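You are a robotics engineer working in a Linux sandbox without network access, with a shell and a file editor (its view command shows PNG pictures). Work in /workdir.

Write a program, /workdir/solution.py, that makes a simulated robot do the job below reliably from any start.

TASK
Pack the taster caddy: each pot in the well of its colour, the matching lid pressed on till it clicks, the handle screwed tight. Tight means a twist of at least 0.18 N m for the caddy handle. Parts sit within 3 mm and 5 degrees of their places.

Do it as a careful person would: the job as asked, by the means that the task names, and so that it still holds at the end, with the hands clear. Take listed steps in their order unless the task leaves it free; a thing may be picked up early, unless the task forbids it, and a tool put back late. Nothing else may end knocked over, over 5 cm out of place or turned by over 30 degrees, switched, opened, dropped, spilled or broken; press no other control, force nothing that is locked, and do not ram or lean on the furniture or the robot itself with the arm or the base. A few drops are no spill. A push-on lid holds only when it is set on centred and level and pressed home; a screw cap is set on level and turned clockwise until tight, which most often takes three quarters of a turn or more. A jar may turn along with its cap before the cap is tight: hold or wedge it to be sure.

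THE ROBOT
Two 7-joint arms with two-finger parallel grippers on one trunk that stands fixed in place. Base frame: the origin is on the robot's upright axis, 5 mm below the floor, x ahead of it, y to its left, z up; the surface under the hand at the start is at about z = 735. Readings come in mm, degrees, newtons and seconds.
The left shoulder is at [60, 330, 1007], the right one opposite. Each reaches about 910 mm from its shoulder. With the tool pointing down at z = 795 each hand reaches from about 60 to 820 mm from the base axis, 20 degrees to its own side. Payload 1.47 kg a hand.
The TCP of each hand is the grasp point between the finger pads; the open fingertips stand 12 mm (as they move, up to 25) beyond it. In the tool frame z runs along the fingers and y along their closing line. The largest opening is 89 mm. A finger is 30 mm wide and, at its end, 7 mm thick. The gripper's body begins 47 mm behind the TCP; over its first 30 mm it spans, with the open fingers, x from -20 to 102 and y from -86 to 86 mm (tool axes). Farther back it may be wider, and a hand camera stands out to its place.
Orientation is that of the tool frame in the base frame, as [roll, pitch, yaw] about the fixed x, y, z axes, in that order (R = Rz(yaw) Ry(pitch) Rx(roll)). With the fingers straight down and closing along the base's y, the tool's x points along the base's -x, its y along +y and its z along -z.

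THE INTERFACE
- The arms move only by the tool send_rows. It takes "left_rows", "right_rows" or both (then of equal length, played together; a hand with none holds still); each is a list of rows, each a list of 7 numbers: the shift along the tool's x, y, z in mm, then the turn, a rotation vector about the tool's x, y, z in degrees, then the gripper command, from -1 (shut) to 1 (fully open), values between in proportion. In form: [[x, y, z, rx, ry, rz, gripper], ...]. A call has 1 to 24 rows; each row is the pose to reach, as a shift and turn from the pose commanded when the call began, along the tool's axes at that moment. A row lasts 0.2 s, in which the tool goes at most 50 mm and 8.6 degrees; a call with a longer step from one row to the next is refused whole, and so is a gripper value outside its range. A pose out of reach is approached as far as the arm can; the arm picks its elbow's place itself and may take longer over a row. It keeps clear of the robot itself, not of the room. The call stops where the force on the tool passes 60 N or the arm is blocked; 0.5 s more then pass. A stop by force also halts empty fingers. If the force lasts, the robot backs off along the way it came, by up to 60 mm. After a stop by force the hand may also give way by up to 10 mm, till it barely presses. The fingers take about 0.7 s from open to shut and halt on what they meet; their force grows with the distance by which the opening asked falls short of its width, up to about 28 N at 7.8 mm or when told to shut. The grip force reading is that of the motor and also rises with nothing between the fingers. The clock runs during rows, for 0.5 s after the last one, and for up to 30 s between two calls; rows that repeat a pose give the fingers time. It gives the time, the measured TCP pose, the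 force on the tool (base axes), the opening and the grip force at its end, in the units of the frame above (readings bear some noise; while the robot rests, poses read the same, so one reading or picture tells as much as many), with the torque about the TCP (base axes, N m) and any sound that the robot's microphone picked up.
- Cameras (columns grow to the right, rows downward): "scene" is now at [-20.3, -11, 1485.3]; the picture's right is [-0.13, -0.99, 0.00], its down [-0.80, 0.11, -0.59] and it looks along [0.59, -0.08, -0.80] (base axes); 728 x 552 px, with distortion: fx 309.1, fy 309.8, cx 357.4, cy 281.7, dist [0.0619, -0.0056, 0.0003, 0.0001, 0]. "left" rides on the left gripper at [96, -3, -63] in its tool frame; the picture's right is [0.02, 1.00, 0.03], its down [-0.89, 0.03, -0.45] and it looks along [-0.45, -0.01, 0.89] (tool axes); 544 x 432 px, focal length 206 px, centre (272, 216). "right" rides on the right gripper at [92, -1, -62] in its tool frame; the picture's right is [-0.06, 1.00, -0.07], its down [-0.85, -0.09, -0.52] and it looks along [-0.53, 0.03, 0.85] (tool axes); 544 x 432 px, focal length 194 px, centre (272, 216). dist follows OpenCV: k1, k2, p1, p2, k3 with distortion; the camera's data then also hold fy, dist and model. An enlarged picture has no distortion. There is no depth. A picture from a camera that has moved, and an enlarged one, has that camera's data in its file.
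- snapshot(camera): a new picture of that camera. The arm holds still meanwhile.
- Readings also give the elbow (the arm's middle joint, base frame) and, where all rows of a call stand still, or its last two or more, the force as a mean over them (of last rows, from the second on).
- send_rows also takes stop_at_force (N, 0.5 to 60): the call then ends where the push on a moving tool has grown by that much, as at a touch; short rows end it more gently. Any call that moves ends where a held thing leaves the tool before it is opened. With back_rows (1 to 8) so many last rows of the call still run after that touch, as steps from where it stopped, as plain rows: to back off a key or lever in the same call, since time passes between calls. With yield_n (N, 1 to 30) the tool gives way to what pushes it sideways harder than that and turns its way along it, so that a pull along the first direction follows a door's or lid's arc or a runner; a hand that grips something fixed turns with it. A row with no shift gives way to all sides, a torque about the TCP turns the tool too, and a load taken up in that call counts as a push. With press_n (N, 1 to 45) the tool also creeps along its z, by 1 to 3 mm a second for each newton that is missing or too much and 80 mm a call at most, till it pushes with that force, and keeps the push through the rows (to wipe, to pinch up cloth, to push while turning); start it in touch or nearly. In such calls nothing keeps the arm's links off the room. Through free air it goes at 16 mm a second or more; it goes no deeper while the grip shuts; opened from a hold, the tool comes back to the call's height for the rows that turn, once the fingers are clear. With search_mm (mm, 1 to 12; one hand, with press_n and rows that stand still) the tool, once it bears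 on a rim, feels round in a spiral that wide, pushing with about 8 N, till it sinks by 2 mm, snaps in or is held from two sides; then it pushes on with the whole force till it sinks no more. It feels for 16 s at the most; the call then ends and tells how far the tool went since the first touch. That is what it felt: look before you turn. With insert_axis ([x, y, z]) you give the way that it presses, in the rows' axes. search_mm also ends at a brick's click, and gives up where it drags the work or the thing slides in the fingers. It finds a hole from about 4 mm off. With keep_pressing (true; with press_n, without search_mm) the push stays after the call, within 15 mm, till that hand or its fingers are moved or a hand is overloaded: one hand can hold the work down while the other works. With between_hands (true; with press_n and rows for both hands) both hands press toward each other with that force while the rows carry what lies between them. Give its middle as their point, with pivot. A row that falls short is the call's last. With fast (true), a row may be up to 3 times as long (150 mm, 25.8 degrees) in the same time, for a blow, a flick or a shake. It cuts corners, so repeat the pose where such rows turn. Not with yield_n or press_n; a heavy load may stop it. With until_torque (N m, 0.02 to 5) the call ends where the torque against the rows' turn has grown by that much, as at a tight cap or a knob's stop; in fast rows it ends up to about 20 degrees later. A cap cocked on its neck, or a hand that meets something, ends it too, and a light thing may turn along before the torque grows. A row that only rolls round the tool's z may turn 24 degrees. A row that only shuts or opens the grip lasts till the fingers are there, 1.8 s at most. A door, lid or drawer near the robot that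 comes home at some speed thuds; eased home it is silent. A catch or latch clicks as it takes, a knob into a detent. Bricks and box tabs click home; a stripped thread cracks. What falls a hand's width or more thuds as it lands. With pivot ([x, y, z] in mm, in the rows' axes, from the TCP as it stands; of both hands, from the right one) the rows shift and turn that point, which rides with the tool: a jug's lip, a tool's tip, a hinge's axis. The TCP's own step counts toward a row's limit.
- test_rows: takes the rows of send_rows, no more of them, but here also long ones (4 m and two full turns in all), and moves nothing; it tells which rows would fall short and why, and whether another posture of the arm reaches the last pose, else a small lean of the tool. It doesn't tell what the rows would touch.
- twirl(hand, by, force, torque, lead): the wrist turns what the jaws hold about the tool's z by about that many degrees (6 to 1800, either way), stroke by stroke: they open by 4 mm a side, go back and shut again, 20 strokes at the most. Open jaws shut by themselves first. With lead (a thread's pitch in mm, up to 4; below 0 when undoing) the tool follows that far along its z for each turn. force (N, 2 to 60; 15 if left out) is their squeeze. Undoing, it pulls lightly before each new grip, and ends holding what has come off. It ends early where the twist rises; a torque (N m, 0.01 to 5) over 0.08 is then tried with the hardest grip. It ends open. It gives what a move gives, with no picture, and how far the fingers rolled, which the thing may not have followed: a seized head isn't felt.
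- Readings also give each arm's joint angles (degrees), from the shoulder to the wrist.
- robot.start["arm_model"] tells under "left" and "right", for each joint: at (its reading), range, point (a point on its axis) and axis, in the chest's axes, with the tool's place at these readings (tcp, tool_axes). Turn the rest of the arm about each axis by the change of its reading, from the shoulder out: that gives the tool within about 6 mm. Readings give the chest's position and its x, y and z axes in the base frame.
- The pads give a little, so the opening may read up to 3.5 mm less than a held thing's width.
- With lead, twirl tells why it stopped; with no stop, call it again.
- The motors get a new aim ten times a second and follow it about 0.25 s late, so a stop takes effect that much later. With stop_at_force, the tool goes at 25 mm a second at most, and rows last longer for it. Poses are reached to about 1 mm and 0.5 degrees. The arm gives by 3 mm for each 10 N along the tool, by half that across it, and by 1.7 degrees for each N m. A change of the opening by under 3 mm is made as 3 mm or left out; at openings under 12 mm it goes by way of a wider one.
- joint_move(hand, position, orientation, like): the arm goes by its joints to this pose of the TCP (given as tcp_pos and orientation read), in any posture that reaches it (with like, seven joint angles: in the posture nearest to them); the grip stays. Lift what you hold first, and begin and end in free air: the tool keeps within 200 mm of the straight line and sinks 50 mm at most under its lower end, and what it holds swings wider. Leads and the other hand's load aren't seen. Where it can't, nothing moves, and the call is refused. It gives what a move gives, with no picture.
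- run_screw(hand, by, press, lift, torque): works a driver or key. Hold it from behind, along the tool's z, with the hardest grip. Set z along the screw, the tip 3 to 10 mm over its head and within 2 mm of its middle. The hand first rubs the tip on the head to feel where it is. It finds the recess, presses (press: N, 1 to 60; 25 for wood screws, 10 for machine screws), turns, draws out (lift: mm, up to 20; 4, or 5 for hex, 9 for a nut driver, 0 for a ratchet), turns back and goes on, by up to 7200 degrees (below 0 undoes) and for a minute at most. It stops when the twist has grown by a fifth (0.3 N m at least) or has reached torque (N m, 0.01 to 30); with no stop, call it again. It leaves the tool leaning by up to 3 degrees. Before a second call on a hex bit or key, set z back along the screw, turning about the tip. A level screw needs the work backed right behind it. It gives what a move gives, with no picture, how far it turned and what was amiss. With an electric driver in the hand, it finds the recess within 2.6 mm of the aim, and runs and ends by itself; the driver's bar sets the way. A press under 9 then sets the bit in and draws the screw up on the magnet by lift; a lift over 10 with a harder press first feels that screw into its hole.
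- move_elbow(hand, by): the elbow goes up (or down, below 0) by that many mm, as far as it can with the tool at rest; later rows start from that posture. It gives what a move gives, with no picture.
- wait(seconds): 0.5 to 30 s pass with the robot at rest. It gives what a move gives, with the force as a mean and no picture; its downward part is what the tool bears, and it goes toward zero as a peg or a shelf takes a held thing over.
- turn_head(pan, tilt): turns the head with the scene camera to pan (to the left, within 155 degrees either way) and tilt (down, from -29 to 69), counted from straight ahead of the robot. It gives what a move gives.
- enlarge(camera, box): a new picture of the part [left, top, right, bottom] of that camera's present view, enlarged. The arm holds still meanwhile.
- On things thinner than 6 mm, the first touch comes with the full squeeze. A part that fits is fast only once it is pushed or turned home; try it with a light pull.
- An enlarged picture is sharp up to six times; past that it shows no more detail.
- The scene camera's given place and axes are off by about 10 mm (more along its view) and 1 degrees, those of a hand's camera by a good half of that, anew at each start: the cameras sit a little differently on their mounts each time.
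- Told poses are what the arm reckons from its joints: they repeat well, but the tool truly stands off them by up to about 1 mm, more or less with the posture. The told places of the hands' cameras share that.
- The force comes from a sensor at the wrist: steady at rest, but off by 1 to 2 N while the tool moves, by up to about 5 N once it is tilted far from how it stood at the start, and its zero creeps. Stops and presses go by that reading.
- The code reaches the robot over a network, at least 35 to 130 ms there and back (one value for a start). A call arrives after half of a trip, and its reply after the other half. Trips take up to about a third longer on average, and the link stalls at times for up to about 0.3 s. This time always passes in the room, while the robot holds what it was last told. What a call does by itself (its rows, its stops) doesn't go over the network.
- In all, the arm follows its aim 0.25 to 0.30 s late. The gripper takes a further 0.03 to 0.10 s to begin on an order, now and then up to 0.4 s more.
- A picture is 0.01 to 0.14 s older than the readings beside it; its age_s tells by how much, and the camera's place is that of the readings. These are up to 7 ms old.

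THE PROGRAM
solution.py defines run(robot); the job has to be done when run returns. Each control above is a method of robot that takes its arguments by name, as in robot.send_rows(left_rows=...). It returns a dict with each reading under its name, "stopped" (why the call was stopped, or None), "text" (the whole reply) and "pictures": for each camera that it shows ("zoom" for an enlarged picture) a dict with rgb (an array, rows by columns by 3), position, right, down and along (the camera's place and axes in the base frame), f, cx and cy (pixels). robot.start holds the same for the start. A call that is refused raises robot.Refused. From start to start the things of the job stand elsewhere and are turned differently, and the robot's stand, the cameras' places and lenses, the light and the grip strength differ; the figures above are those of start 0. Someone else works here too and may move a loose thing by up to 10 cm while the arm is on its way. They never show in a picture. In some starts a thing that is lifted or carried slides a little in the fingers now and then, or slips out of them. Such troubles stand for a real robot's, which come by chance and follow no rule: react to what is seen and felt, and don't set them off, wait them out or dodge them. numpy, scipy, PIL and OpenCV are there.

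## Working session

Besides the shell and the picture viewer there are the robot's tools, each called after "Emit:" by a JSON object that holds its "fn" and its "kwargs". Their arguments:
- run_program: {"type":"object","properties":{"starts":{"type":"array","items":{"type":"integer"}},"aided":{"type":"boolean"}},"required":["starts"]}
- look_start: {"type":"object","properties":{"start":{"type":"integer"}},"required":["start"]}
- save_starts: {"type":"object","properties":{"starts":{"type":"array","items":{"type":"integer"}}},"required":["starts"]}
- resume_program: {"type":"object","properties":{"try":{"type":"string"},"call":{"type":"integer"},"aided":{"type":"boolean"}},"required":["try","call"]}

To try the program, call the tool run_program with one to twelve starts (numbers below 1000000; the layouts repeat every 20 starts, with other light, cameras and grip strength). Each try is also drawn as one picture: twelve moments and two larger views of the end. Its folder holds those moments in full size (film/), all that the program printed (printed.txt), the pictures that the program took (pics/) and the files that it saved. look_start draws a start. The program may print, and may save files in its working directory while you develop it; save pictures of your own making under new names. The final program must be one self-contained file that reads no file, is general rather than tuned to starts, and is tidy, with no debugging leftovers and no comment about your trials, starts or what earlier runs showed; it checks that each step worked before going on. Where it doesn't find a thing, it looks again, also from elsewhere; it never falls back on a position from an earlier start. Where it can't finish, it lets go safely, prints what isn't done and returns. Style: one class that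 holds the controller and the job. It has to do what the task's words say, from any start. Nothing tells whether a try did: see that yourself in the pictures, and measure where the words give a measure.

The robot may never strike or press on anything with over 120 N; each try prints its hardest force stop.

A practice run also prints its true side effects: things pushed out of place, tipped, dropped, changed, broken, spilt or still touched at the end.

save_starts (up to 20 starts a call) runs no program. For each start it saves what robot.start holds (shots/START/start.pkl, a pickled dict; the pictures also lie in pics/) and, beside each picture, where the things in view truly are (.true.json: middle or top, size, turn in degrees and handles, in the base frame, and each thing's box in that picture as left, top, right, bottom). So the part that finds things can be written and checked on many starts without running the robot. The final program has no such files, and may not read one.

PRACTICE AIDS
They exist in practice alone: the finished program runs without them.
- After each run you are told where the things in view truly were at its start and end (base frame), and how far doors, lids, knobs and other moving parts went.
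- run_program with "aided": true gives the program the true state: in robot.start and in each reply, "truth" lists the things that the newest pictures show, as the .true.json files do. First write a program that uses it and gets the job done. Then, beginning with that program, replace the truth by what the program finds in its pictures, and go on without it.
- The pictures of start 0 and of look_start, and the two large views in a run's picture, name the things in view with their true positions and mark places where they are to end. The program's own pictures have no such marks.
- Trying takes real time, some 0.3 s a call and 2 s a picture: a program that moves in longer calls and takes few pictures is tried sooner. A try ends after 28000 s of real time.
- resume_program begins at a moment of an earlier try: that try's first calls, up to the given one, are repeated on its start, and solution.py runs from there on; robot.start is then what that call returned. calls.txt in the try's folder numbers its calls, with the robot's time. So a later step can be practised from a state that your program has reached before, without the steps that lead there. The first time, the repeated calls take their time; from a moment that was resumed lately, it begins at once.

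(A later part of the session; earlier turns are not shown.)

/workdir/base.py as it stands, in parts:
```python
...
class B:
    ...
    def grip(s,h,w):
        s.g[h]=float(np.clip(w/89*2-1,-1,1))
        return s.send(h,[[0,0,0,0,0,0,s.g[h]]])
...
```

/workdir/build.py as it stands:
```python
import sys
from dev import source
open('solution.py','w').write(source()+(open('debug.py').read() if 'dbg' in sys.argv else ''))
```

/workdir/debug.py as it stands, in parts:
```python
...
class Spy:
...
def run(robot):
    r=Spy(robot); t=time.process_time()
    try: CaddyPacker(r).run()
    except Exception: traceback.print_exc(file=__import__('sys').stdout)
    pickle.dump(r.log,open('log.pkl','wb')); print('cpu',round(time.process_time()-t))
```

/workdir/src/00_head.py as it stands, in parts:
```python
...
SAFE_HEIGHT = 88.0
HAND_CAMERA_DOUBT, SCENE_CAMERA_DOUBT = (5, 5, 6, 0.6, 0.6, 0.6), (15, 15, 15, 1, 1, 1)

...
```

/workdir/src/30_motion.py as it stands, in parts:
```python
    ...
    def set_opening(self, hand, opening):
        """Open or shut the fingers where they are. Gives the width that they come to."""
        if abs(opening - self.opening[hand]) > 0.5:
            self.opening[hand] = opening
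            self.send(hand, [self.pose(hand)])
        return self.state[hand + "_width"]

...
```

```bash
cd /workdir && cat src/30_motion.py src/40_look.py
```

```text
    """Finds the kit, moves the arms and packs the caddy. A step that fails raises RuntimeError."""

    def __init__(self, robot):
        self.robot, self.state = robot, robot.start
        self.sounds = []
        self.opening = dict.fromkeys(SIDE, FULL_OPENING)
        self.parked = set()
        self.mounts = {}
        for hand in SIDE:
            view, (place, axes) = picture_view(robot.start["pictures"][hand]), self.pose(hand)
            self.mounts[hand] = moved(view, eye=(view.eye - place) @ axes, axes=axes.T @ view.axes)
        self.scene = None
        self.camera_error, self.palette = {}, {}
        self.level, self.caddy, self.wells, self.leaflet, self.boards = ROUGH_LEVEL, None, {}, None, []
        self.parts, self.packed, self.fallen = {}, set(), set()
        self.held, self.tare = None, 0.0

    # ------------------------------------------------------------------ moving

    def note(self, reply):
        """Keep the readings and the sounds of a reply."""
        self.state = reply
        self.sounds += [line for line in reply["text"].splitlines() if line.startswith("heard")]
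        return reply

    def pose(self, hand):
        axes = Rotation.from_euler("xyz", self.state[hand + "_orientation"], degrees=True).as_matrix()
        return np.array(self.state[hand + "_tcp_pos"], float), axes

    def send(self, hand, poses, **options):
        """One call that takes the tool through the given poses. Gives why it stopped, if it did."""
        here, axes = self.pose(hand)
        grip = float(np.clip(2 * self.opening[hand] / FULL_OPENING - 1, -1, 1))
        rows = [[*((p - here) @ axes).tolist(), *turn_vector(axes.T @ r).tolist(), grip] for p, r in poses]
        reply = self.note(self.robot.send_rows(**{hand + "_rows": rows}, **options))
        if self.held and reply[self.held.hand + "_width"] < self.held.grip.width - 6:
            name, self.held = name_of(self.held), None
            self.fallen.add(name)
            raise RuntimeError(f"the {name} slipped out of the fingers")
        return reply["stopped"]

    def move(self, hand, pose, step=30.0, within=2.5):
        """Go straight to a pose through free air."""
        for _ in range(6):
            self.send(hand, straight_way(hand, self.pose(hand), pose, step)[:24])
            here, axes = self.pose(hand)
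            off = np.linalg.norm(here - pose[0]), np.linalg.norm(turn_vector(axes.T @ pose[1]))
            if off[0] < within and off[1] < 1.5:
                return
        if off[0] > 4 or off[1] > 3:
            raise RuntimeError(f"the {hand} hand didn't get where it was sent")

    def feel(self, hand, pose, force=3.0, step=2.0):
        """Go slowly towards a pose until the tool touches something. Tells whether it did."""
        step = max(step, np.linalg.norm(pose[0] - self.pose(hand)[0]) / 23.5)
        return bool(self.send(hand, straight_way(hand, self.pose(hand), pose, step)[:24], stop_at_force=force))

    def press(self, hand, force, rows=6, **options):
        """Push straight down with a force."""
        pose = self.pose(hand)
        self.send(hand, [pose] * rows, press_n=force, insert_axis=(-pose[1][2]).tolist(), **options)

    def set_opening(self, hand, opening):
        """Open or shut the fingers where they are. Gives the width that they come to."""
        if abs(opening - self.opening[hand]) > 0.5:
            self.opening[hand] = opening
            self.send(hand, [self.pose(hand)])
        return self.state[hand + "_width"]

    def room(self, points, skip=None):
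        """How far points are from the caddy, the leaflet and all parts but the one named."""
        gaps = [distance_to(item, points) for item in [self.caddy, *self.parts.values()]
                if item and name_of(item) != skip]
        if self.leaflet:
            gaps.append(distance_to_leaflet(self.leaflet, points) - (6 if "scene" in self.camera_error else 40))
        return np.min([np.full(points.shape[:-1], 1000.0), *gaps], axis=0)

    def gaps(self, poses, balls, skip=None):
        """At each pose, the least gap from balls that ride on the tool to the things, and to the ground."""
        points = np.array([place + balls[:, :3] @ axes.T for place, axes in poses])
        ground = self.level + BOARD_THICKNESS * (inside_boards(self.boards, points) > -7)
        return (self.room(points, skip) - balls[:, 3]).min(1), (points[..., 2] - balls[:, 3] - ground).min(1)

    def rise(self, hand):
        """Draw the empty hand up until it is above the things round it."""
        pose, balls = self.pose(hand), hand_balls(self.opening[hand])
        for by in max(self.level + SAFE_HEIGHT - lowest(pose, balls), 0) + np.arange(0, 90, 10):
            if self.gaps([raised(pose, by)], balls)[0][0] > 22:
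                break
        if by > 3:
            self.move(hand, raised(pose, by), step=15, within=8)

    def refuge(self, hand, pose, by):
        """A pose above the given one, drawn in as far as the arm's reach needs."""
        place, axes = raised(pose, by)
        inward = heading(bearing(SHOULDER[hand] - place))
        for pull in range(0, 200, 10):
            if posture(hand, place + pull * inward, axes)[1] > 5 and self.gaps(
                    [(place + pull * inward, axes)], np.array([[0, 0, -75, 120]]))[0][0] > 15:
                return place + pull * inward, axes
        return place, axes

    def travel(self, hand, pose):
        """Take the empty hand to a pose by its joints, by a higher way where the direct one isn't clear."""
        self.rise(hand)
        balls = hand_balls(self.opening[hand])
        least = min(self.gaps([self.pose(hand), pose], balls)[0].min() - 4, 20)
        routes = []
        for by in (0, 40, 100, 170):
            stops = [self.refuge(hand, end, by) for end in (self.pose(hand), pose) if by] + [pose]
            joints = [np.array(self.state[hand + "_joint angles"])] + [posture(hand, *stop)[0] for stop in stops]
            way = [pose_of(hand, q) for a, b in zip(joints, joints[1:]) for q in np.linspace(a, b, 25)]
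            things, ground = self.gaps(way, balls)
            routes.append((min(things.min() - least, ground.min() - SAFE_HEIGHT + 18, 0), stops, joints[1:]))
        _, stops, joints = max(routes, key=lambda route: route[0])
        self.parked.discard(hand)
        for (place, axes), like in zip(stops, joints):
            orientation = Rotation.from_matrix(axes).as_euler("xyz", degrees=True)
            try:
                self.note(self.robot.joint_move(hand=hand, position=place.tolist(),
                                                orientation=orientation.tolist(), like=like.tolist()))
            except self.robot.Refused:
                self.move(hand, (place, axes))
            if np.linalg.norm(self.pose(hand)[0] - place) > 10:
                raise RuntimeError(f"the {hand} arm was stopped on its way")

    def park(self, hands):
        """Take hands out to their sides, clear of the work and of the head's sight."""
        for hand in hands:
            if hand not in self.parked:
                self.travel(hand, (np.array([250.0, 690 * SIDE[hand], 1030]), pointing_down(170 * SIDE[hand])))
                self.parked.add(hand)

    def bring(self, hand, pose):
        """Bring a hand to the work, with the other one out of its way."""
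        self.park([other for other in SIDE if other != hand])
        self.travel(hand, pose)

    def carry(self, pose):
        """Lift the held part just over what is in the way, and take the tool to a pose."""
        hand, start = self.held.hand, self.pose(self.held.hand)
        load = hull(self.held)
        balls = np.vstack([hand_balls(self.held.grip.width), np.c_[load, np.zeros(len(load))]])
        middle = (start[0] + pose[0]) / 2
        routes = []
        for lift, back in product(range(0, 130, 8), (0, 60, 140)):
            turning = [(middle - back * AHEAD, axes) for axes in (start[1], pose[1]) if back]
            stops = [(np.r_[place[:2], max(start[0][2] + 15, pose[0][2]) + lift], axes)
                     for place, axes in [start, *turning, pose]]
            way = [p for a, b in zip(stops, stops[1:]) for p in straight_way(hand, a, b, 15)]
            things, ground = self.gaps(way, balls, name_of(self.held))
            ease = min(posture(hand, *stop)[1] for stop in stops)
            routes.append((min(things.min() - 16, ground.min() - 10, ease + 5, 0), stops))
            if routes[-1][0] == 0:
                break
        stops = max(routes, key=lambda route: route[0])[1]
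        self.move(hand, stops[0], step=10, within=5)
        for stop in stops[1:]:
            self.move(hand, stop, step=25, within=5)
        return stops[-1]

    # ------------------------------------------------------------------ looking

    def enlarged(self, camera, view, points):
        """An enlarged picture of the part of a camera's view that holds some points."""
        pixels = project(view, points)
        low = np.clip(pixels.min(0), 0, view.size - 60)
        box = np.r_[low, np.clip(pixels.max(0), low + 60, view.size)].astype(int).tolist()
        view = picture_view(self.robot.enlarge(camera=camera, box=box)["pictures"]["zoom"])
        return corrected(view, self.camera_error.get(camera, np.zeros(6)))

    def look(self, hand, things, margin):
        """A hand camera's view of some things, taken once the arm has come to rest."""
        self.note(self.robot.wait(seconds=0.5))
        (place, axes), mount = self.pose(hand), self.mounts[hand]
        points = np.vstack([hull(item) + margin * shift for item in things for shift in (AHEAD, -AHEAD, LEFT, -LEFT)])
        view = self.enlarged(hand, moved(mount, eye=place + axes @ mount.eye, axes=axes @ mount.axes), points)
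        width = self.state[hand + "_width"]
        view.screens = [(place + axes @ [x, side * (width / 2 + 7), finger_length(width) - 39], axes[:, 2], 40, 9)
                        for x in (-9, 9) for side in (-1, 1)]
        return view

    def look_from(self, hand, item, margin, roll, distance=220, forward=28, aside=0, lean=0):
        """Go to where a hand's camera has a thing at a distance and in a direction, and look at it.

        roll is the wrist's last joint, roughly; lean tips the hand sideways."""
        outward, side = bearing(item.place - SHOULDER[hand]), SIDE[hand]
        sight = turn(AHEAD, aside) @ turn(LEFT, -forward) @ UP
        balls, choices = hand_balls(self.opening[hand]), []
        for out, more in product(range(-10, 60, 5), (0, 20, -20, 45, -45, 90, -90)):
            axes = leaning(outward, out) @ leaning(outward + 90 * side, lean) @ pointing_down(
                outward + 180 + side * (roll + more))
            pose = item.place - axes @ (self.mounts[hand].eye + distance * sight), axes
            pose = raised(pose, max(self.level + SAFE_HEIGHT - lowest(pose, balls), 0))
            lack = min(posture(hand, *pose)[1] - 6, self.gaps([pose], balls)[0][0] - 24, 0)
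            choices.append((10 * lack - abs(out) - abs(more) / 2, pose))
        self.bring(hand, max(choices, key=lambda choice: choice[0])[1])
        return self.look(hand, [item], margin)

    def overview(self):
        """Enlarged pictures of the whole work from the head, with the arms out of sight."""
        self.park(SIDE)
        if not self.scene:
            self.note(self.robot.turn_head(pan=0, tilt=52))
            self.scene = picture_view(self.robot.snapshot(camera="scene")["pictures"]["scene"])
        return [self.enlarged("scene", self.scene, [650, y, self.level] + CORNERS * [420, 260, 0])
                for y in (370, -370, 0)]

    def calibrate(self, hand):
        """Measure the caddy and the error of a hand's camera on each other. The first hand to
        do it also finds the size of the kit, and the height of the work by touch."""
        first = not self.camera_error
        views = [self.look_from(hand, self.caddy, 45 if first else 12, -150, 230, 15, 25)]
        caddy = self.caddy
        if first:
            guesses = [moved(caddy, scale=caddy.scale * size) for size in np.arange(0.88, 1.14, 0.04)]
            seen = best_first([fit(guess, views, (8, 5, 3, 2), (30, 30, 0, 2, 2, 5, 10))
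                               for guess in peaks(guesses, views, (66, 66), 6, 5)])[0]
            caddy = moved(caddy, place=seen.place, scale=(seen.scale + caddy.scale) / 2)
        views += [self.look_from(hand, caddy, 20 if first else 12, *stance) for stance in CALIBRATION_STANCES]
        freedom = np.array((30, 30, 10, 0, 0, 10, 4) if first else (1, 1, 0.3, 0, 0, 0.2, 0))
        caddy = calibrate_on(caddy, views, freedom)
        self.check_fit(caddy, views)
        if first:
            self.caddy, self.level = caddy, caddy.place[2] - CADDY_HEIGHT * caddy.scale
            caddy = moved(caddy, place=np.r_[caddy.place[:2], self.touch_caddy(hand)])
            caddy = calibrate_on(caddy, views, freedom * [1, 1, 0.02, 0, 0, 1, 0.5])
            self.check_fit(caddy, views)
            self.caddy, self.level = caddy, caddy.place[2] - CADDY_HEIGHT * caddy.scale
        self.camera_error[hand] = caddy.camera_error
        self.wells, self.palette[hand] = read_rings(caddy, [corrected(view, caddy.camera_error) for view in views])

    def check_fit(self, caddy, views):
        if min(match(caddy, [corrected(view, caddy.camera_error)], others=())[0] for view in views) < 0.55:
            raise RuntimeError("the caddy isn't in the same place in all views")

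    def touch_caddy(self, hand):
        """The height of the caddy's top, felt with the fingertips between two wells."""
        caddy = self.caddy
        spots = [caddy.place + caddy.scale * caddy.axes @ heading(yaw) * 66 for yaw in range(0, 360, 90)]
        pose = self.poise(hand, min(spots, key=lambda spot: np.linalg.norm(spot - SHOULDER[hand])), 12)
        touched = self.feel(hand, raised(pose, -11), force=2.5, step=1.0)
        height = lowest(self.pose(hand), hand_balls(self.state[hand + "_width"]))
        self.rise(hand)
        self.set_opening(hand, FULL_OPENING)
        if not touched or abs(height - caddy.place[2]) > 8:
            raise RuntimeError("the caddy's top wasn't felt where it was seen")
        return height

    def poise(self, hand, spot, above):
        """Hold the shut fingertips above a spot. Gives the pose in which they would touch it."""
        balls, choices = hand_balls(SHUT_OPENING), []
        for tilt, yaw in product((0, 10, -10, 20, -20, 30, 40), range(0, 360, 15)):
            axes = pointing_down(yaw) @ turn(LEFT, tilt)
            pose = spot - axes @ [-15 * np.sign(tilt), 0, finger_length(SHUT_OPENING)], axes
            joints, ease = posture(hand, *raised(pose, 30))
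            gap = self.gaps([raised(pose, 12)], balls)[0][0]
            roll = abs(joints[6] - self.state[hand + "_joint angles"][6])
            choices.append((3 * min(ease, 10) + 5 * min(gap, 10) - abs(tilt) - roll / 30, pose))
        pose = max(choices, key=lambda choice: choice[0])[1]
        self.rise(hand)
        self.set_opening(hand, SHUT_OPENING)
        self.bring(hand, raised(pose, max(self.level + SAFE_HEIGHT - spot[2], 24)))
        self.move(hand, raised(pose, above), step=12, within=1.5)
        return pose

    def get_bearings(self):
        """Find the caddy and the leaflet, and calibrate all three cameras on the caddy."""
        self.camera_error, self.level = {}, ROUGH_LEVEL
        plan = plan_view(self.overview(), self.level)
        caddy = find_caddy([plan], self.level)
        if caddy.score < 0.55:
            raise RuntimeError("the caddy isn't in sight")
        self.caddy = caddy
        self.see_leaflet(plan)
        for hand in sorted(SIDE, key=lambda hand: np.linalg.norm(caddy.place - SHOULDER[hand])):
            self.calibrate(hand)
        views = self.overview()
        seen, eye = find_caddy([plan_view(views, self.level)], self.level), views[0].eye
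        shift = self.caddy.place - eye - (seen.place - eye) * self.caddy.scale / seen.scale
        error = np.r_[shift @ views[0].axes, 0, 0, 0]
        fitted = fit(self.caddy, [corrected(view, error) for view in views], (6, 4, 2, 1.5),
                     (0,) * 7 + SCENE_CAMERA_DOUBT)
        if fitted.score < 0.55 or angle(seen.place - eye, caddy.place - eye) > 0.3:
            raise RuntimeError("the caddy has moved")
        self.camera_error["scene"] = error + fitted.camera_error
        views = [corrected(view, self.camera_error["scene"]) for view in views]
        self.palette["scene"] = read_rings(self.caddy, views)[1]
        return views

    def see_leaflet(self, plan):
        leaflet = find_leaflet(plan, self.level, self.caddy)
        self.leaflet = leaflet if leaflet.score > 0.06 else self.leaflet

    def seat(self, part):
        """A part as it is to end."""
        corner = self.wells.get(part.colour, np.zeros(3))
        local = WELL_PITCH * corner + SHAPES[part.kind]["seat"] * UP
        return moved(part, place=self.caddy.place + self.caddy.scale * self.caddy.axes @ local, axes=np.eye(3))

    def follow_caddy(self, views, others):
        """Find the caddy anew in some views, and with it what is packed. Tells whether it was seen."""
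        caddy = relocate_caddy(self.caddy, views, 8, others)
        if caddy.score < CADDY_SCORE:
            caddy = relocate_caddy(self.caddy, views, 130, [self.parts[name_of(self.held)]] if self.held else (), 42)
            if caddy.score < CADDY_SCORE - 0.03 * min(len(self.packed), 4):
                return False
        self.caddy = caddy
        self.parts.update({name: self.seat(self.parts[name]) for name in self.packed})
        return True

    def survey(self, views=None):
        """Find all loose parts from the head, and with the hands' cameras where that leaves a doubt."""
        plan = plan_view(views or self.overview(), self.level)
        self.follow_caddy([plan], [self.parts[name] for name in self.packed])
        self.see_leaflet(plan)
        self.parts = {name: self.parts[name] for name in self.packed}
        self.search(plan, "scene", (grid(400, 600, 200)[1:] + [480, 0, 0]).reshape(-1, 3))
        self.boards = find_boards(plan, self.level, self.caddy, self.parts.values(), self.palette["scene"])
        for hand, ahead, aside, roll in SEARCH_STANCES:
            if self.doubtful():
                spot = np.r_[self.caddy.place[:2] + [ahead, aside * SIDE[hand]], self.level]
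                view = self.look_from(hand, moved(self.caddy, place=spot), 130, roll, 340, 15)
                self.search(view, hand, spot + 100 * CORNERS)

    def doubtful(self):
        """The parts that are still to be found for certain."""
        return [part for part in kit(self.caddy.scale) if name_of(part) not in self.packed
                and getattr(self.parts.get(name_of(part)), "rating", 0) < SURE_RATING]

    def search(self, view, camera, spots):
        """Look for the doubtful parts in a view, round some spots."""
        wanted, doubtful = [], self.doubtful()
        for part in doubtful:
            fallen = name_of(part) in self.fallen
            levels = [self.level + 6] + [self.caddy.place[2] + up * part.scale for up in (0, 40) if fallen]
            ways = (True, False) if part.kind == "handle" or fallen and part.kind == "pot" else (False,)
            wanted += [resting(part, level, lying) for level in levels for lying in ways]

        def allowed(guess):
            foot = np.r_[guess.place[:2], self.level]
            on_caddy = distance_to(self.caddy, foot) < 5
            before = not self.leaflet or distance_to_leaflet(self.leaflet, foot) > 0
            return before and on_caddy == (guess.level > self.level + 10)

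        sure = [part for name, part in self.parts.items() if name not in map(name_of, doubtful)]
        for part in find_parts(wanted, sure, view, spots, self.palette[camera], allowed):
            if part.rating > getattr(self.parts.get(name_of(part)), "rating", 0):
                self.parts[name_of(part)] = part

    def beside(self, part):
        return [other for name, other in self.parts.items() if name != name_of(part)]

    def recognise(self, hand, part, views, half):
        """Measure a part in close views. Gives None unless the latest view shows it."""
        others, wide = self.beside(part), name_of(part) in self.fallen
        found = pin_down(part, views, half, others, 36 if wide else 12, 16.0 if wide else 4.0)
        latest = moved(found, score=match(found, views[-1:], others=others)[0])
        found = moved(found, rating=rated(latest, views, self.palette[hand], others).rating)
        if found.rating < LEAST_RATING:
            return None
        if angle(found.axes[:, 2], UP) < 3.5:
            found.axes = np.eye(3)
        self.parts[name_of(part)] = found
        return found

    def check_hold(self, view):
        """Measure how the held part sits in the fingers now."""
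        held, pose = self.held, self.pose(self.held.hand)
        guesses = [from_frame(moved(held, axes=turn(LEFT, tilt) @ held.axes, place=held.grip.anchor + turn(LEFT, tilt)
                                    @ (held.place - held.grip.anchor)), pose) for tilt in range(-18, 19, 3)]
        shifts = grid(14, 14, 2).reshape(-1, 3) @ pose[1].T[[0, 2, 1]]
        for guess in guesses:
            scores = match(guess, [view], shifts, 1.0, ())
            guess.place, guess.score = guess.place + shifts[scores.argmax()], scores.max()
        expected = from_frame(held, pose)
        stayed = fit(expected, [view], (2, 1.5, 1, 1), (1, 1, 0.15, 0.1, 0.1, 0))
        slid = best_first([fit(guess, [view], (3, 2, 1.2, 1), (8, 1, 8, 1, 10, 0))
                           for guess in [expected] + best_first(guesses)[:4]])[0]
        found = slid if slid.score > stayed.score + 0.1 else stayed
        self.held, self.parts[name_of(held)] = in_frame(found, pose), found
```

```bash
cd /workdir && cat src/50_plan.py src/60_job.py
```

```text
    # ------------------------------------------------------------------ picking and placing

    def stances(self, hand, part, grip, lift):
        """The ways to have a grip round a part, best first, each with its merit and its margin."""
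        options = []
        for spun in spins(part, grip):
            pose = holding(spun, grip)
            joints, ease = posture(hand, *pose)
            if ease > 0:
                ease = min(ease, posture(hand, *raised(pose, lift))[1] + 3)
                options += [SimpleNamespace(part=spun, pose=pose, roll=joints[6], ease=ease)] * bool(ease > 0)
        if not options:
            return []
        balls = np.vstack([hand_balls(grip.opening), hand_balls(grip.width)])
        things, ground = (gap.reshape(-1, 3).min(1) for gap in self.gaps(
            [raised(option.pose, by) for option in options for by in (0, 15, 35)], balls, name_of(part)))
        for option, gap, height in zip(options, things, ground):
            option.margin = min(gap - 1, 3 * height)
            option.merit = min(gap, 8) + min(gap, 20) / 6 + min(option.ease, 25) / 8 + 8 * min(option.margin, 0)
        return sorted(options, key=lambda option: -option.merit)

    def plan(self, part, goals, hands=SIDE):
        """The best hand, grip and stances for taking a part to one of some goals, or None."""
        plans, name = [], name_of(part)
        for hand, grip in product(hands, grips_for(part, not is_lying(goals[0]))):
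            if plans and 29 - grip.cost < max(plan.merit for plan in plans):
                continue
            picks = self.stances(hand, part, grip, 80)
            places = [stance for goal in goals if picks for stance in self.stances(hand, goal, grip, 60)]
            roll = self.state[hand + "_joint angles"][6]
            for pick, place in product(picks, places):
                effort = abs(pick.roll - place.roll) / 90 + (1.5 if hand in self.parked else abs(pick.roll - roll) / 150)
                plans.append(SimpleNamespace(name=name, hand=hand, grip=grip, pick=pick, place=place, goals=goals,
                                             merit=pick.merit + place.merit - grip.cost - effort,
                                             margin=min(pick.margin, place.margin)))
        return max(plans, key=lambda plan: plan.merit, default=None)

    def measure(self, plan, views, half):
        """Measure a plan's part and its near neighbours in close views, and plan anew."""
        part = self.recognise(plan.hand, self.parts[plan.name], views, half)
        if not part:
            raise RuntimeError(f"the {plan.name} isn't where it was seen")
        for other in self.beside(part):
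            if name_of(other) not in self.packed and distance_to(other, hull(part)).min() < 30:
                self.recognise(plan.hand, other, views[:1], 9)
        plan = self.plan(part, plan.goals, [plan.hand])
        if not plan or plan.margin < -4:
            raise RuntimeError(f"the fingers can't get at the {name_of(part)}")
        return plan

    def hover(self, plan):
        """The pose from which the hand comes down round a part."""
        place, axes = plan.pick.pose
        top = max(self.level + SAFE_HEIGHT, hull(plan.pick.part)[:, 2].max() + 24)
        way = across(UP, axes[:, 1])
        return place + way * (top - lowest(plan.pick.pose, hand_balls(plan.grip.opening))) / way[2], axes

    def pick_up(self, plan):
        """Look at a part from two sides and grip it. Gives the plan as it was carried out."""
        hand, roll = plan.hand, plan.pick.roll
        views = [self.look_from(hand, plan.pick.part, 55, roll - 65 * np.sign(roll + 0.1), 200)]
        plan = self.measure(plan, views, 30)
        self.bring(hand, self.hover(plan))
        self.set_opening(hand, plan.grip.opening)
        views.append(self.look(hand, [plan.pick.part], 20))
        plan = self.measure(plan, views, 9)
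        grip, pose = plan.grip, plan.pick.pose
        self.opening[hand] = grip.opening
        self.move(hand, self.hover(plan), within=1.5)
        for _ in range(2):
            touched = self.feel(hand, pose, force=4.5, step=5)
            if touched or np.linalg.norm(self.pose(hand)[0] - pose[0]) < 0.8:
                break
        if np.linalg.norm(self.pose(hand)[0] - pose[0]) > 3:
            raise RuntimeError(f"the fingers met something on their way to the {plan.name}")
        part = in_frame(plan.pick.part, self.pose(hand))
        if abs(self.set_opening(hand, 0) - grip.width) > 3.5:
            self.set_opening(hand, grip.opening)
            raise RuntimeError(f"the fingers didn't close on the {plan.name}")
        self.held = moved(part, place=part.place * [1, 0, 1], hand=hand, grip=grip)
        return plan

    def aim(self, goal):
        """The tool's pose, near its present turn, that has the held part at a goal."""
        axes = self.pose(self.held.hand)[1]
        axes = swing(axes @ self.held.axes[:, 2], goal.axes[:, 2]) @ axes
        return goal.place - axes @ self.held.place, axes

    def line_up(self, plan, above):
        """Bring the held part over its seat, by looking at it and at the caddy in the same picture."""
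        hand = plan.hand
        self.carry(raised(plan.place.pose, above + 12))
        for _ in range(4):
            part = from_frame(self.held, self.pose(hand))
            view = self.look(hand, [part, self.caddy], 8)
            self.check_hold(view)
            others = list(self.parts.values())
            if not self.follow_caddy([view], others) and not self.follow_caddy([self.look(hand, [self.caddy], 130)], others):
                raise RuntimeError("the caddy isn't where it was")
            pose, here = raised(self.aim(self.seat(part)), above), self.pose(hand)
            off = pose[0] - here[0]
            if np.linalg.norm(off[:2]) > 8:
                self.carry(raised(pose, 12))
                continue
            self.move(hand, pose, step=10, within=0.6)
            if -off[2] < 20:
                return raised(pose, -above)
        raise RuntimeError(f"the {plan.name} doesn't stay over its seat")

    def release(self):
        """Take the load off the held part and open the fingers."""
        held, hand = self.held, self.held.hand
        self.parts[name_of(held)] = from_frame(held, self.pose(hand))
        self.unload(hand)
        self.held = None
        if is_lying(self.parts[name_of(held)]):
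            self.set_opening(hand, held.grip.width + 4)
            self.note(self.robot.wait(seconds=2))
        self.set_opening(hand, held.grip.opening)

    def unload(self, hand):
        """Ease off a downward push, till the hand barely presses."""
        for _ in range(4):
            push = self.state[hand + "_wrist_force"][2] - self.tare
            if push < 4:
                break
            self.send(hand, [raised(self.pose(hand), 0.3 * (push - 2))])

    def set_down(self, plan):
        """Put the held part down at its plan's goal."""
        self.carry(raised(plan.place.pose, 20))
        self.check_hold(self.look(plan.hand, [from_frame(self.held, self.pose(plan.hand))], 15))
        self.tare = self.state[plan.hand + "_wrist_force"][2]
        pose = self.aim(plan.place.part)
        self.move(plan.hand, (np.r_[pose[0][:2], self.pose(plan.hand)[0][2]], pose[1]))
        if self.feel(plan.hand, raised(pose, 8), force=4.5, step=5) or not self.feel(plan.hand, raised(pose, -12), step=1):
            raise RuntimeError(f"there is no room to put down the {plan.name}")
        self.release()
        self.rise(plan.hand)

    def free_places(self, part, lying):
        """A few ways for a part to stand or lie on a board, well away from its edges and from other things."""
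        spots = (grid(260, 440, 20) + [*self.caddy.place[:2], self.level + 20]).reshape(-1, 3)
        room = np.minimum(self.room(spots, name_of(part)), inside_boards(self.boards, spots) + 10)
        reach = np.min([np.linalg.norm(spots - shoulder, axis=1) for shoulder in SHOULDER.values()], axis=0)
        merit = room.clip(None, 100) - np.abs(reach - 560) / 8 - np.linalg.norm(spots - part.place, axis=1) / 20
        chosen = []
        for k in np.argsort(-merit):
            if room[k] > (66 if lying else 40) and all(np.linalg.norm(spots[k] - spot) > 70 for spot in chosen):
                chosen.append(spots[k])
        rest = resting(part, self.level + BOARD_THICKNESS, lying)
        return [moved(rest, place=np.r_[spot[:2], rest.place[2]], axes=turn(UP, yaw) @ rest.axes)
                for spot in chosen[:4] for yaw in (range(0, 360, 20) if lying else [0])]

    # ------------------------------------------------------------------ the job

    def lower_into(self, plan, depth):
        """Set the held part into its seat, where it has to sink by a depth past the first touch."""
        hand = plan.hand
        for attempt in range(3):
            pose = self.line_up(plan, depth + 6)
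            self.tare = self.state[hand + "_wrist_force"][2]
            self.feel(hand, raised(pose, -5), step=1.2)
            if self.pose(hand)[0][2] > pose[0][2] + depth / 2 and attempt:
                self.press(hand, 8, search_mm=4)
            if self.pose(hand)[0][2] < pose[0][2] + depth / 2:
                self.press(hand, 8)
                return
            self.move(hand, raised(self.pose(hand), 15), step=5, within=4)
        raise RuntimeError(f"the {plan.name} doesn't go into its seat")

    def pack_pot(self, plan):
        plan = self.pick_up(plan)
        self.lower_into(plan, WELL_DEPTH * self.caddy.scale)
        self.release()
        self.rise(plan.hand)

    def pack_lid(self, plan):
        plan = self.pick_up(plan)
        hand, pose = plan.hand, self.line_up(plan, 15)
        self.sounds, self.tare = [], self.state[hand + "_wrist_force"][2]
        if not self.feel(hand, raised(pose, -5), step=1.0):
            raise RuntimeError(f"the {plan.name} met no pot")
        self.press(hand, 14)
        self.release()
        if not self.clicked():
            lid = self.seat(plan.place.part)
            pose = self.poise(hand, lid.place + 6 * lid.scale * UP, 12)
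            self.feel(hand, raised(pose, -5), step=1.5)
            for force in (25, 45):
                if not self.clicked():
                    self.press(hand, force)
            self.unload(hand)
        self.rise(hand)
        if not self.clicked():
            self.fallen.add(plan.name)
            raise RuntimeError(f"the {plan.name} didn't click")

    def clicked(self):
        return any("snap" in sound or "click" in sound for sound in self.sounds)

    def pack_handle(self, plan):
        plan = self.pick_up(plan)
        hand = plan.hand
        self.lower_into(plan, 9.5 * self.caddy.scale)
        self.unload(hand)
        self.held, self.parts["handle"] = None, self.seat(plan.place.part)
        for _ in range(4):
            if self.note(self.robot.twirl(hand=hand, by=720, force=25, lead=1.5, torque=0.12))["stopped"]:
                break
        self.opening[hand] = self.state[hand + "_width"]
        idle = self.note(self.robot.wait(seconds=0.5))[hand + "_ft_torque"][2]
        self.set_opening(hand, 0)
        twist = 0
        for _ in range(14):
            place, axes = self.pose(hand)
            self.send(hand, [(place, axes @ turn(UP, 0.8 * k)) for k in (1, 2, 3, 3)], press_n=12)
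            twist = self.state[hand + "_ft_torque"][2] - idle
            if twist > TIGHT:
                break
        self.unload(hand)
        self.set_opening(hand, plan.grip.opening)
        self.rise(hand)
        if twist < TIGHT:
            raise RuntimeError("the handle didn't come tight")

    def stand_up(self, part):
        """Stand a lying part on its foot, after laying it where the wrist can do that if need be."""
        plan = self.plan(part, self.free_places(part, lying=False))
        if not plan or plan.margin < 3 or plan.pick.ease < 8:
            self.lay_aside(part)
            part = self.parts[name_of(part)]
            plan = self.plan(part, self.free_places(part, lying=False))
        if not plan:
            raise RuntimeError(f"the {name_of(part)} can't be stood up")
        self.set_down(self.pick_up(plan))

    def lay_aside(self, part):
        grip = grips_for(part, True)[0]
        goals = self.free_places(part, lying=True)
        eases = [max((min(stance.ease, 40) + min(stance.margin, 8) for hand in SIDE
                      for stance in self.stances(hand, goal, grip, 80)), default=-50) for goal in goals]
        plan = goals and self.plan(part, [goal for goal, ease in zip(goals, eases) if ease > max(eases) - 12])
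        if not plan:
            raise RuntimeError(f"there is no place to lay the {name_of(part)}")
        self.set_down(self.pick_up(plan))

    def next_step(self):
        """Pack the easiest of the parts whose turn it is: first pots, then lids, then the handle."""
        due = [part for part in kit(self.caddy.scale) if name_of(part) not in self.packed]
        parts = [self.parts[name_of(part)] for part in due if part.kind == due[0].kind and name_of(part) in self.parts]
        if not parts:
            raise RuntimeError(f"the {name_of(due[0])} can't be found")
        if all(map(is_lying, parts)):
            return self.stand_up(parts[0])
        plans = [self.plan(part, [self.seat(part)]) for part in parts if not is_lying(part)]
        plan = max(filter(None, plans), key=lambda plan: plan.merit, default=None)
        if not plan:
            raise RuntimeError(f"the {name_of(parts[0])} is out of reach")
        handle = self.parts.get("handle")
        if handle and plan.name != "handle" and distance_to(handle, hull(plan.pick.part)).min() < 8:
            return self.lay_aside(handle)
        {"pot": self.pack_pot, "lid": self.pack_lid, "handle": self.pack_handle}[due[0].kind](plan)
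        self.parts[plan.name] = self.seat(plan.pick.part)
        self.packed.add(plan.name)

    def let_go(self):
        """Put down what a hand still holds."""
        if self.held:
            hand = self.held.hand
            self.feel(hand, raised(self.pose(hand), -100), step=4)
            self.fallen.add(name_of(self.held))
            self.release()

    def run(self):
        names = [name_of(part) for part in kit(1)]
        for _ in range(SETBACKS):
            try:
                self.let_go()
                self.survey(None if "scene" in self.camera_error else self.get_bearings())
                while len(self.packed) < len(names):
                    self.next_step()
                break
            except (RuntimeError, self.robot.Refused) as trouble:
                print(f"Looking again: {trouble}.")
        self.let_go()
        self.park(SIDE)
        left = [name for name in names if name not in self.packed]
        print("Not done: " + ", ".join(left) + "." if left else "The caddy is packed.")


def run(robot):
    CaddyPacker(robot).run()
```

View /workdir/start0/pics/000_scene.png

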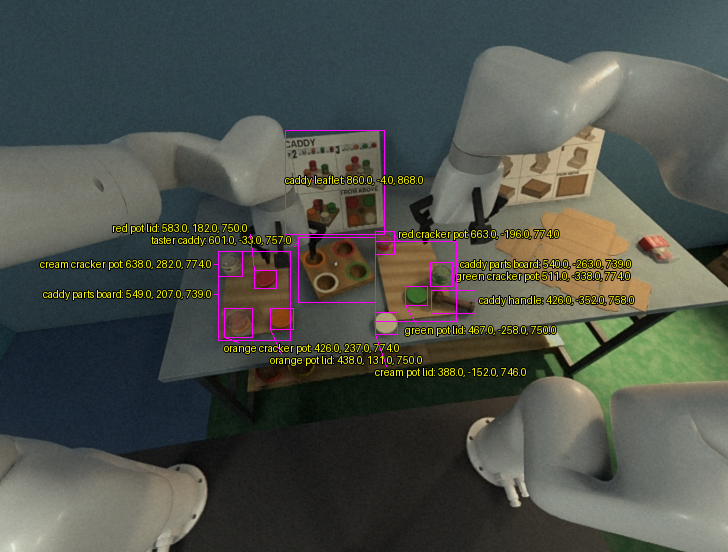

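```bash
cd /workdir && python3 - <<'E'
import re
def sub(f,a,b):
    s=open(f).read(); assert s.count(a)==1,(f,a,s.count(a)); open(f,'w').write(s.replace(a,b))
sub('src/50_plan.py','''        if abs(self.set_opening(hand, 0) - grip.width) > 3.5:
''','''        width = self.set_opening(hand, 0)
        if not -6.5 < width - grip.width < 3.5:
''')
sub('src/50_plan.py','hand=hand, grip=grip)\n        return plan','hand=hand, grip=grip, width=width)\n        return plan')
sub('src/30_motion.py','self.held.grip.width - 6','self.held.width - 6')
sub('src/00_head.py','(5, 5, 6, 0.6','(5, 5, 12, 0.6')
sub('debug.py','''def run(robot):
    r=Spy(robot); t=time.process_time()
''','''_print=print
def print(*a,**k):
    with open('log.txt','a') as f: _print(*a,file=f)
    if not str(a[0]).lstrip().startswith('['): _print(*a)
def run(robot):
    r=Spy(robot); t=time.process_time()
''')
sub('debug.py',"traceback.print_exc(file=__import__('sys').stdout)","print(traceback.format_exc())")
E
cat > ed.py <<'E'
def sub(f,a,b):
    import glob
    f=f if '.' in f else glob.glob(f'/workdir/src/{f}*.py')[0]
    s=open(f).read(); assert s.count(a)==1,(f,a,s.count(a)); open(f,'w').write(s.replace(a,b))
E
python3 build.py dbg
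```

```text
(no output)
```

Emit:
{"fn": "run_program", "kwargs": {"starts": [11,10], "aided": true}}

```text
start 11: the program ran to its end; ended at 679 s after 354 calls; force stops 0; side effects: none; picture: runs/015_start11/film.png
truly, at the start (base frame, mm): taster caddy middle [445.0, -55.0, 747.0], turned -82.0 degrees; red cracker pot middle [644.0, -296.0, 763.0], turned -133.0 degrees; green cracker pot middle [568.0, 156.0, 763.0], turned -151.0 degrees; orange cracker pot middle [516.0, -316.0, 763.0], turned 129.0 degrees; cream cracker pot middle [498.0, 269.0, 763.0], turned -28.0 degrees; red pot lid middle [351.0, 152.0, 740.0], turned -129.0 degrees; green pot lid middle [426.0, -376.0, 740.0], turned 86.0 degrees; orange pot lid middle [479.0, -215.0, 740.0], turned 32.0 degrees; cream pot lid middle [478.0, 113.0, 740.0], turned 1.0 degrees; caddy handle middle [425.0, -254.0, 751.0], turned 91.0 degrees; caddy parts board middle [459.0, 179.0, 730.0], turned -87.0 degrees; caddy parts board middle [506.0, -270.0, 730.0], turned -73.0 degrees; caddy leaflet middle [769.0, -5.0, 858.0], turned -85.0 degrees
truly, at the end (base frame, mm): taster caddy middle [448.0, -56.0, 747.0], turned -90.0 degrees; red cracker pot middle [499.0, -7.0, 765.0], turned -104.0 degrees; green cracker pot middle [498.0, -108.0, 765.0], turned 175.0 degrees; orange cracker pot middle [399.0, -6.0, 765.0], turned 169.0 degrees; cream cracker pot middle [399.0, -107.0, 765.0], turned -83.0 degrees; red pot lid middle [499.0, -7.0, 791.0], turned -161.0 degrees; green pot lid middle [498.0, -108.0, 793.0], turned 111.0 degrees; orange pot lid middle [399.0, -6.0, 791.0], turned 36.0 degrees; cream pot lid middle [399.0, -107.0, 791.0], turned -20.0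 degrees; caddy handle middle [448.0, -56.0, 808.0], turned -122.0 degrees; brown mailer right front ear middle [421.0, -738.0, 727.0], turned to -0.0 degrees (shut 90.0, open 0.0); brown mailer front wall middle [489.0, -636.0, 727.0], turned to 0.0 degrees (shut 90.0, open 0.0); brown mailer right inner wall middle [458.0, -838.0, 727.0], turned to 0.0 degrees (shut 90.0, open 0.0); brown mailer right wall top middle [474.0, -814.0, 727.0], turned to 0.0 degrees (shut 90.0, open 0.0); brown mailer right outer wall middle [491.0, -789.0, 727.0], turned to 0.0 degrees (shut 90.0, open 0.0); brown mailer middle [561.0, -686.0, 727.0], turned -124.0 degrees
truly, parts that move: brown mailer right front ear turns from 90 (shut) to 0 (open) degrees: -0 at the start, -0 to -0 on the way, -0 at the end; brown mailer front wall turns from 90 (shut) to 0 (open) degrees: 0 at the start, 0 to 0 on the way, 0 at the end; brown mailer right inner wall turns from 90 (shut) to 0 (open) degrees: 0 at the start, 0 to 0 on the way, 0 at the end; brown mailer right wall top turns from 90 (shut) to 0 (open) degrees: 0 at the start, 0 to 0 on the way, 0 at the end; brown mailer right outer wall turns from 90 (shut) to 0 (open) degrees: 0 at the start, 0 to 0 on the way, 0 at the end; brown mailer left front ear turns from 90 (shut) to 0 (open) degrees: -0 at the start, -0 to -0 on the way, -0 at the end; brown mailer left inner wall turns from 90 (shut) to 0 (open) degrees: 0 at the start, 0 to 0 on the way, 0 at the end; brown mailer left wall top turns from 90 (shut) to 0 (open) degrees: 0 at the start, 0 to 0 on the way, 0 at the end
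The caddy is packed.
cpu 63

start 10: the program ran to its end; ended at 652 s after 350 calls; force stops 0; side effects: none; picture: runs/015_start10/film.png
truly, at the start (base frame, mm): taster caddy middle [496.0, 112.0, 743.0], turned -89.0 degrees; red cracker pot middle [594.0, -221.0, 759.0], turned 85.0 degrees; green cracker pot middle [412.0, 288.0, 759.0], turned -82.0 degrees; orange cracker pot middle [582.0, 356.0, 759.0], turned -87.0 degrees; cream cracker pot middle [660.0, -195.0, 759.0], turned 149.0 degrees; red pot lid middle [350.0, 156.0, 729.0], turned -20.0 degrees; green pot lid middle [462.0, -127.0, 737.0], turned -77.0 degrees; orange pot lid middle [383.0, 359.0, 737.0], turned -54.0 degrees; cream pot lid middle [469.0, -198.0, 737.0], turned -124.0 degrees; caddy handle middle [663.0, -97.0, 747.0], turned -127.0 degrees; caddy parts board middle [562.0, -135.0, 727.0], turned -85.0 degrees; caddy parts board middle [469.0, 347.0, 727.0], turned -83.0 degrees; brown mailer left inner wall middle [522.0, -462.0, 724.0], turned to 0.0 degrees (shut 90.0, open 0.0)
truly, at the end (base frame, mm): taster caddy middle [494.0, 112.0, 743.0], turned -90.0 degrees; red cracker pot middle [542.0, 161.0, 761.0], turned 121.0 degrees; green cracker pot middle [542.0, 64.0, 761.0], turned -106.0 degrees; orange cracker pot middle [446.0, 161.0, 761.0], turned -110.0 degrees; cream cracker pot middle [445.0, 62.0, 761.0], turned -173.0 degrees; red pot lid middle [542.0, 161.0, 787.0], turned -32.0 degrees; green pot lid middle [542.0, 64.0, 787.0], turned -54.0 degrees; orange pot lid middle [446.0, 161.0, 788.0], turned -77.0 degrees; cream pot lid middle [445.0, 62.0, 787.0], turned -113.0 degrees; caddy handle middle [494.0, 112.0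, 803.0], turned 170.0 degrees; brown mailer front wall middle [479.0, -662.0, 724.0], turned to 0.0 degrees (shut 90.0, open 0.0); brown mailer left front ear middle [452.0, -543.0, 724.0], turned to -0.0 degrees (shut 90.0, open 0.0); brown mailer right front ear middle [509.0, -780.0, 724.0], turned to -0.0 degrees (shut 90.0, open 0.0); brown mailer middle [565.0, -641.0, 724.0], turned -77.0 degrees
truly, parts that move: brown mailer left inner wall turns from 90 (shut) to 0 (open) degrees: 0 at the start, 0 to 0 on the way, 0 at the end; brown mailer front wall turns from 90 (shut) to 0 (open) degrees: 0 at the start, 0 to 0 on the way, 0 at the end; brown mailer left front ear turns from 90 (shut) to 0 (open) degrees: -0 at the start, -0 to -0 on the way, -0 at the end; brown mailer right front ear turns from 90 (shut) to 0 (open) degrees: -0 at the start, -0 to -0 on the way, -0 at the end; brown mailer left wall top turns from 90 (shut) to 0 (open) degrees: 0 at the start, 0 to 0 on the way, 0 at the end; brown mailer left back ear turns from 90 (shut) to 0 (open) degrees: 0 at the start, 0 to 0 on the way, 0 at the end; brown mailer left lid wing turns from 90 (shut) to 0 (open) degrees: 0 at the start, 0 to 0 on the way, 0 at the end; brown mailer left outer wall turns from 90 (shut) to 0 (open) degrees: 0 at the start, 0 to 0 on the way, 0 at the end
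The caddy is packed.
cpu 61
```

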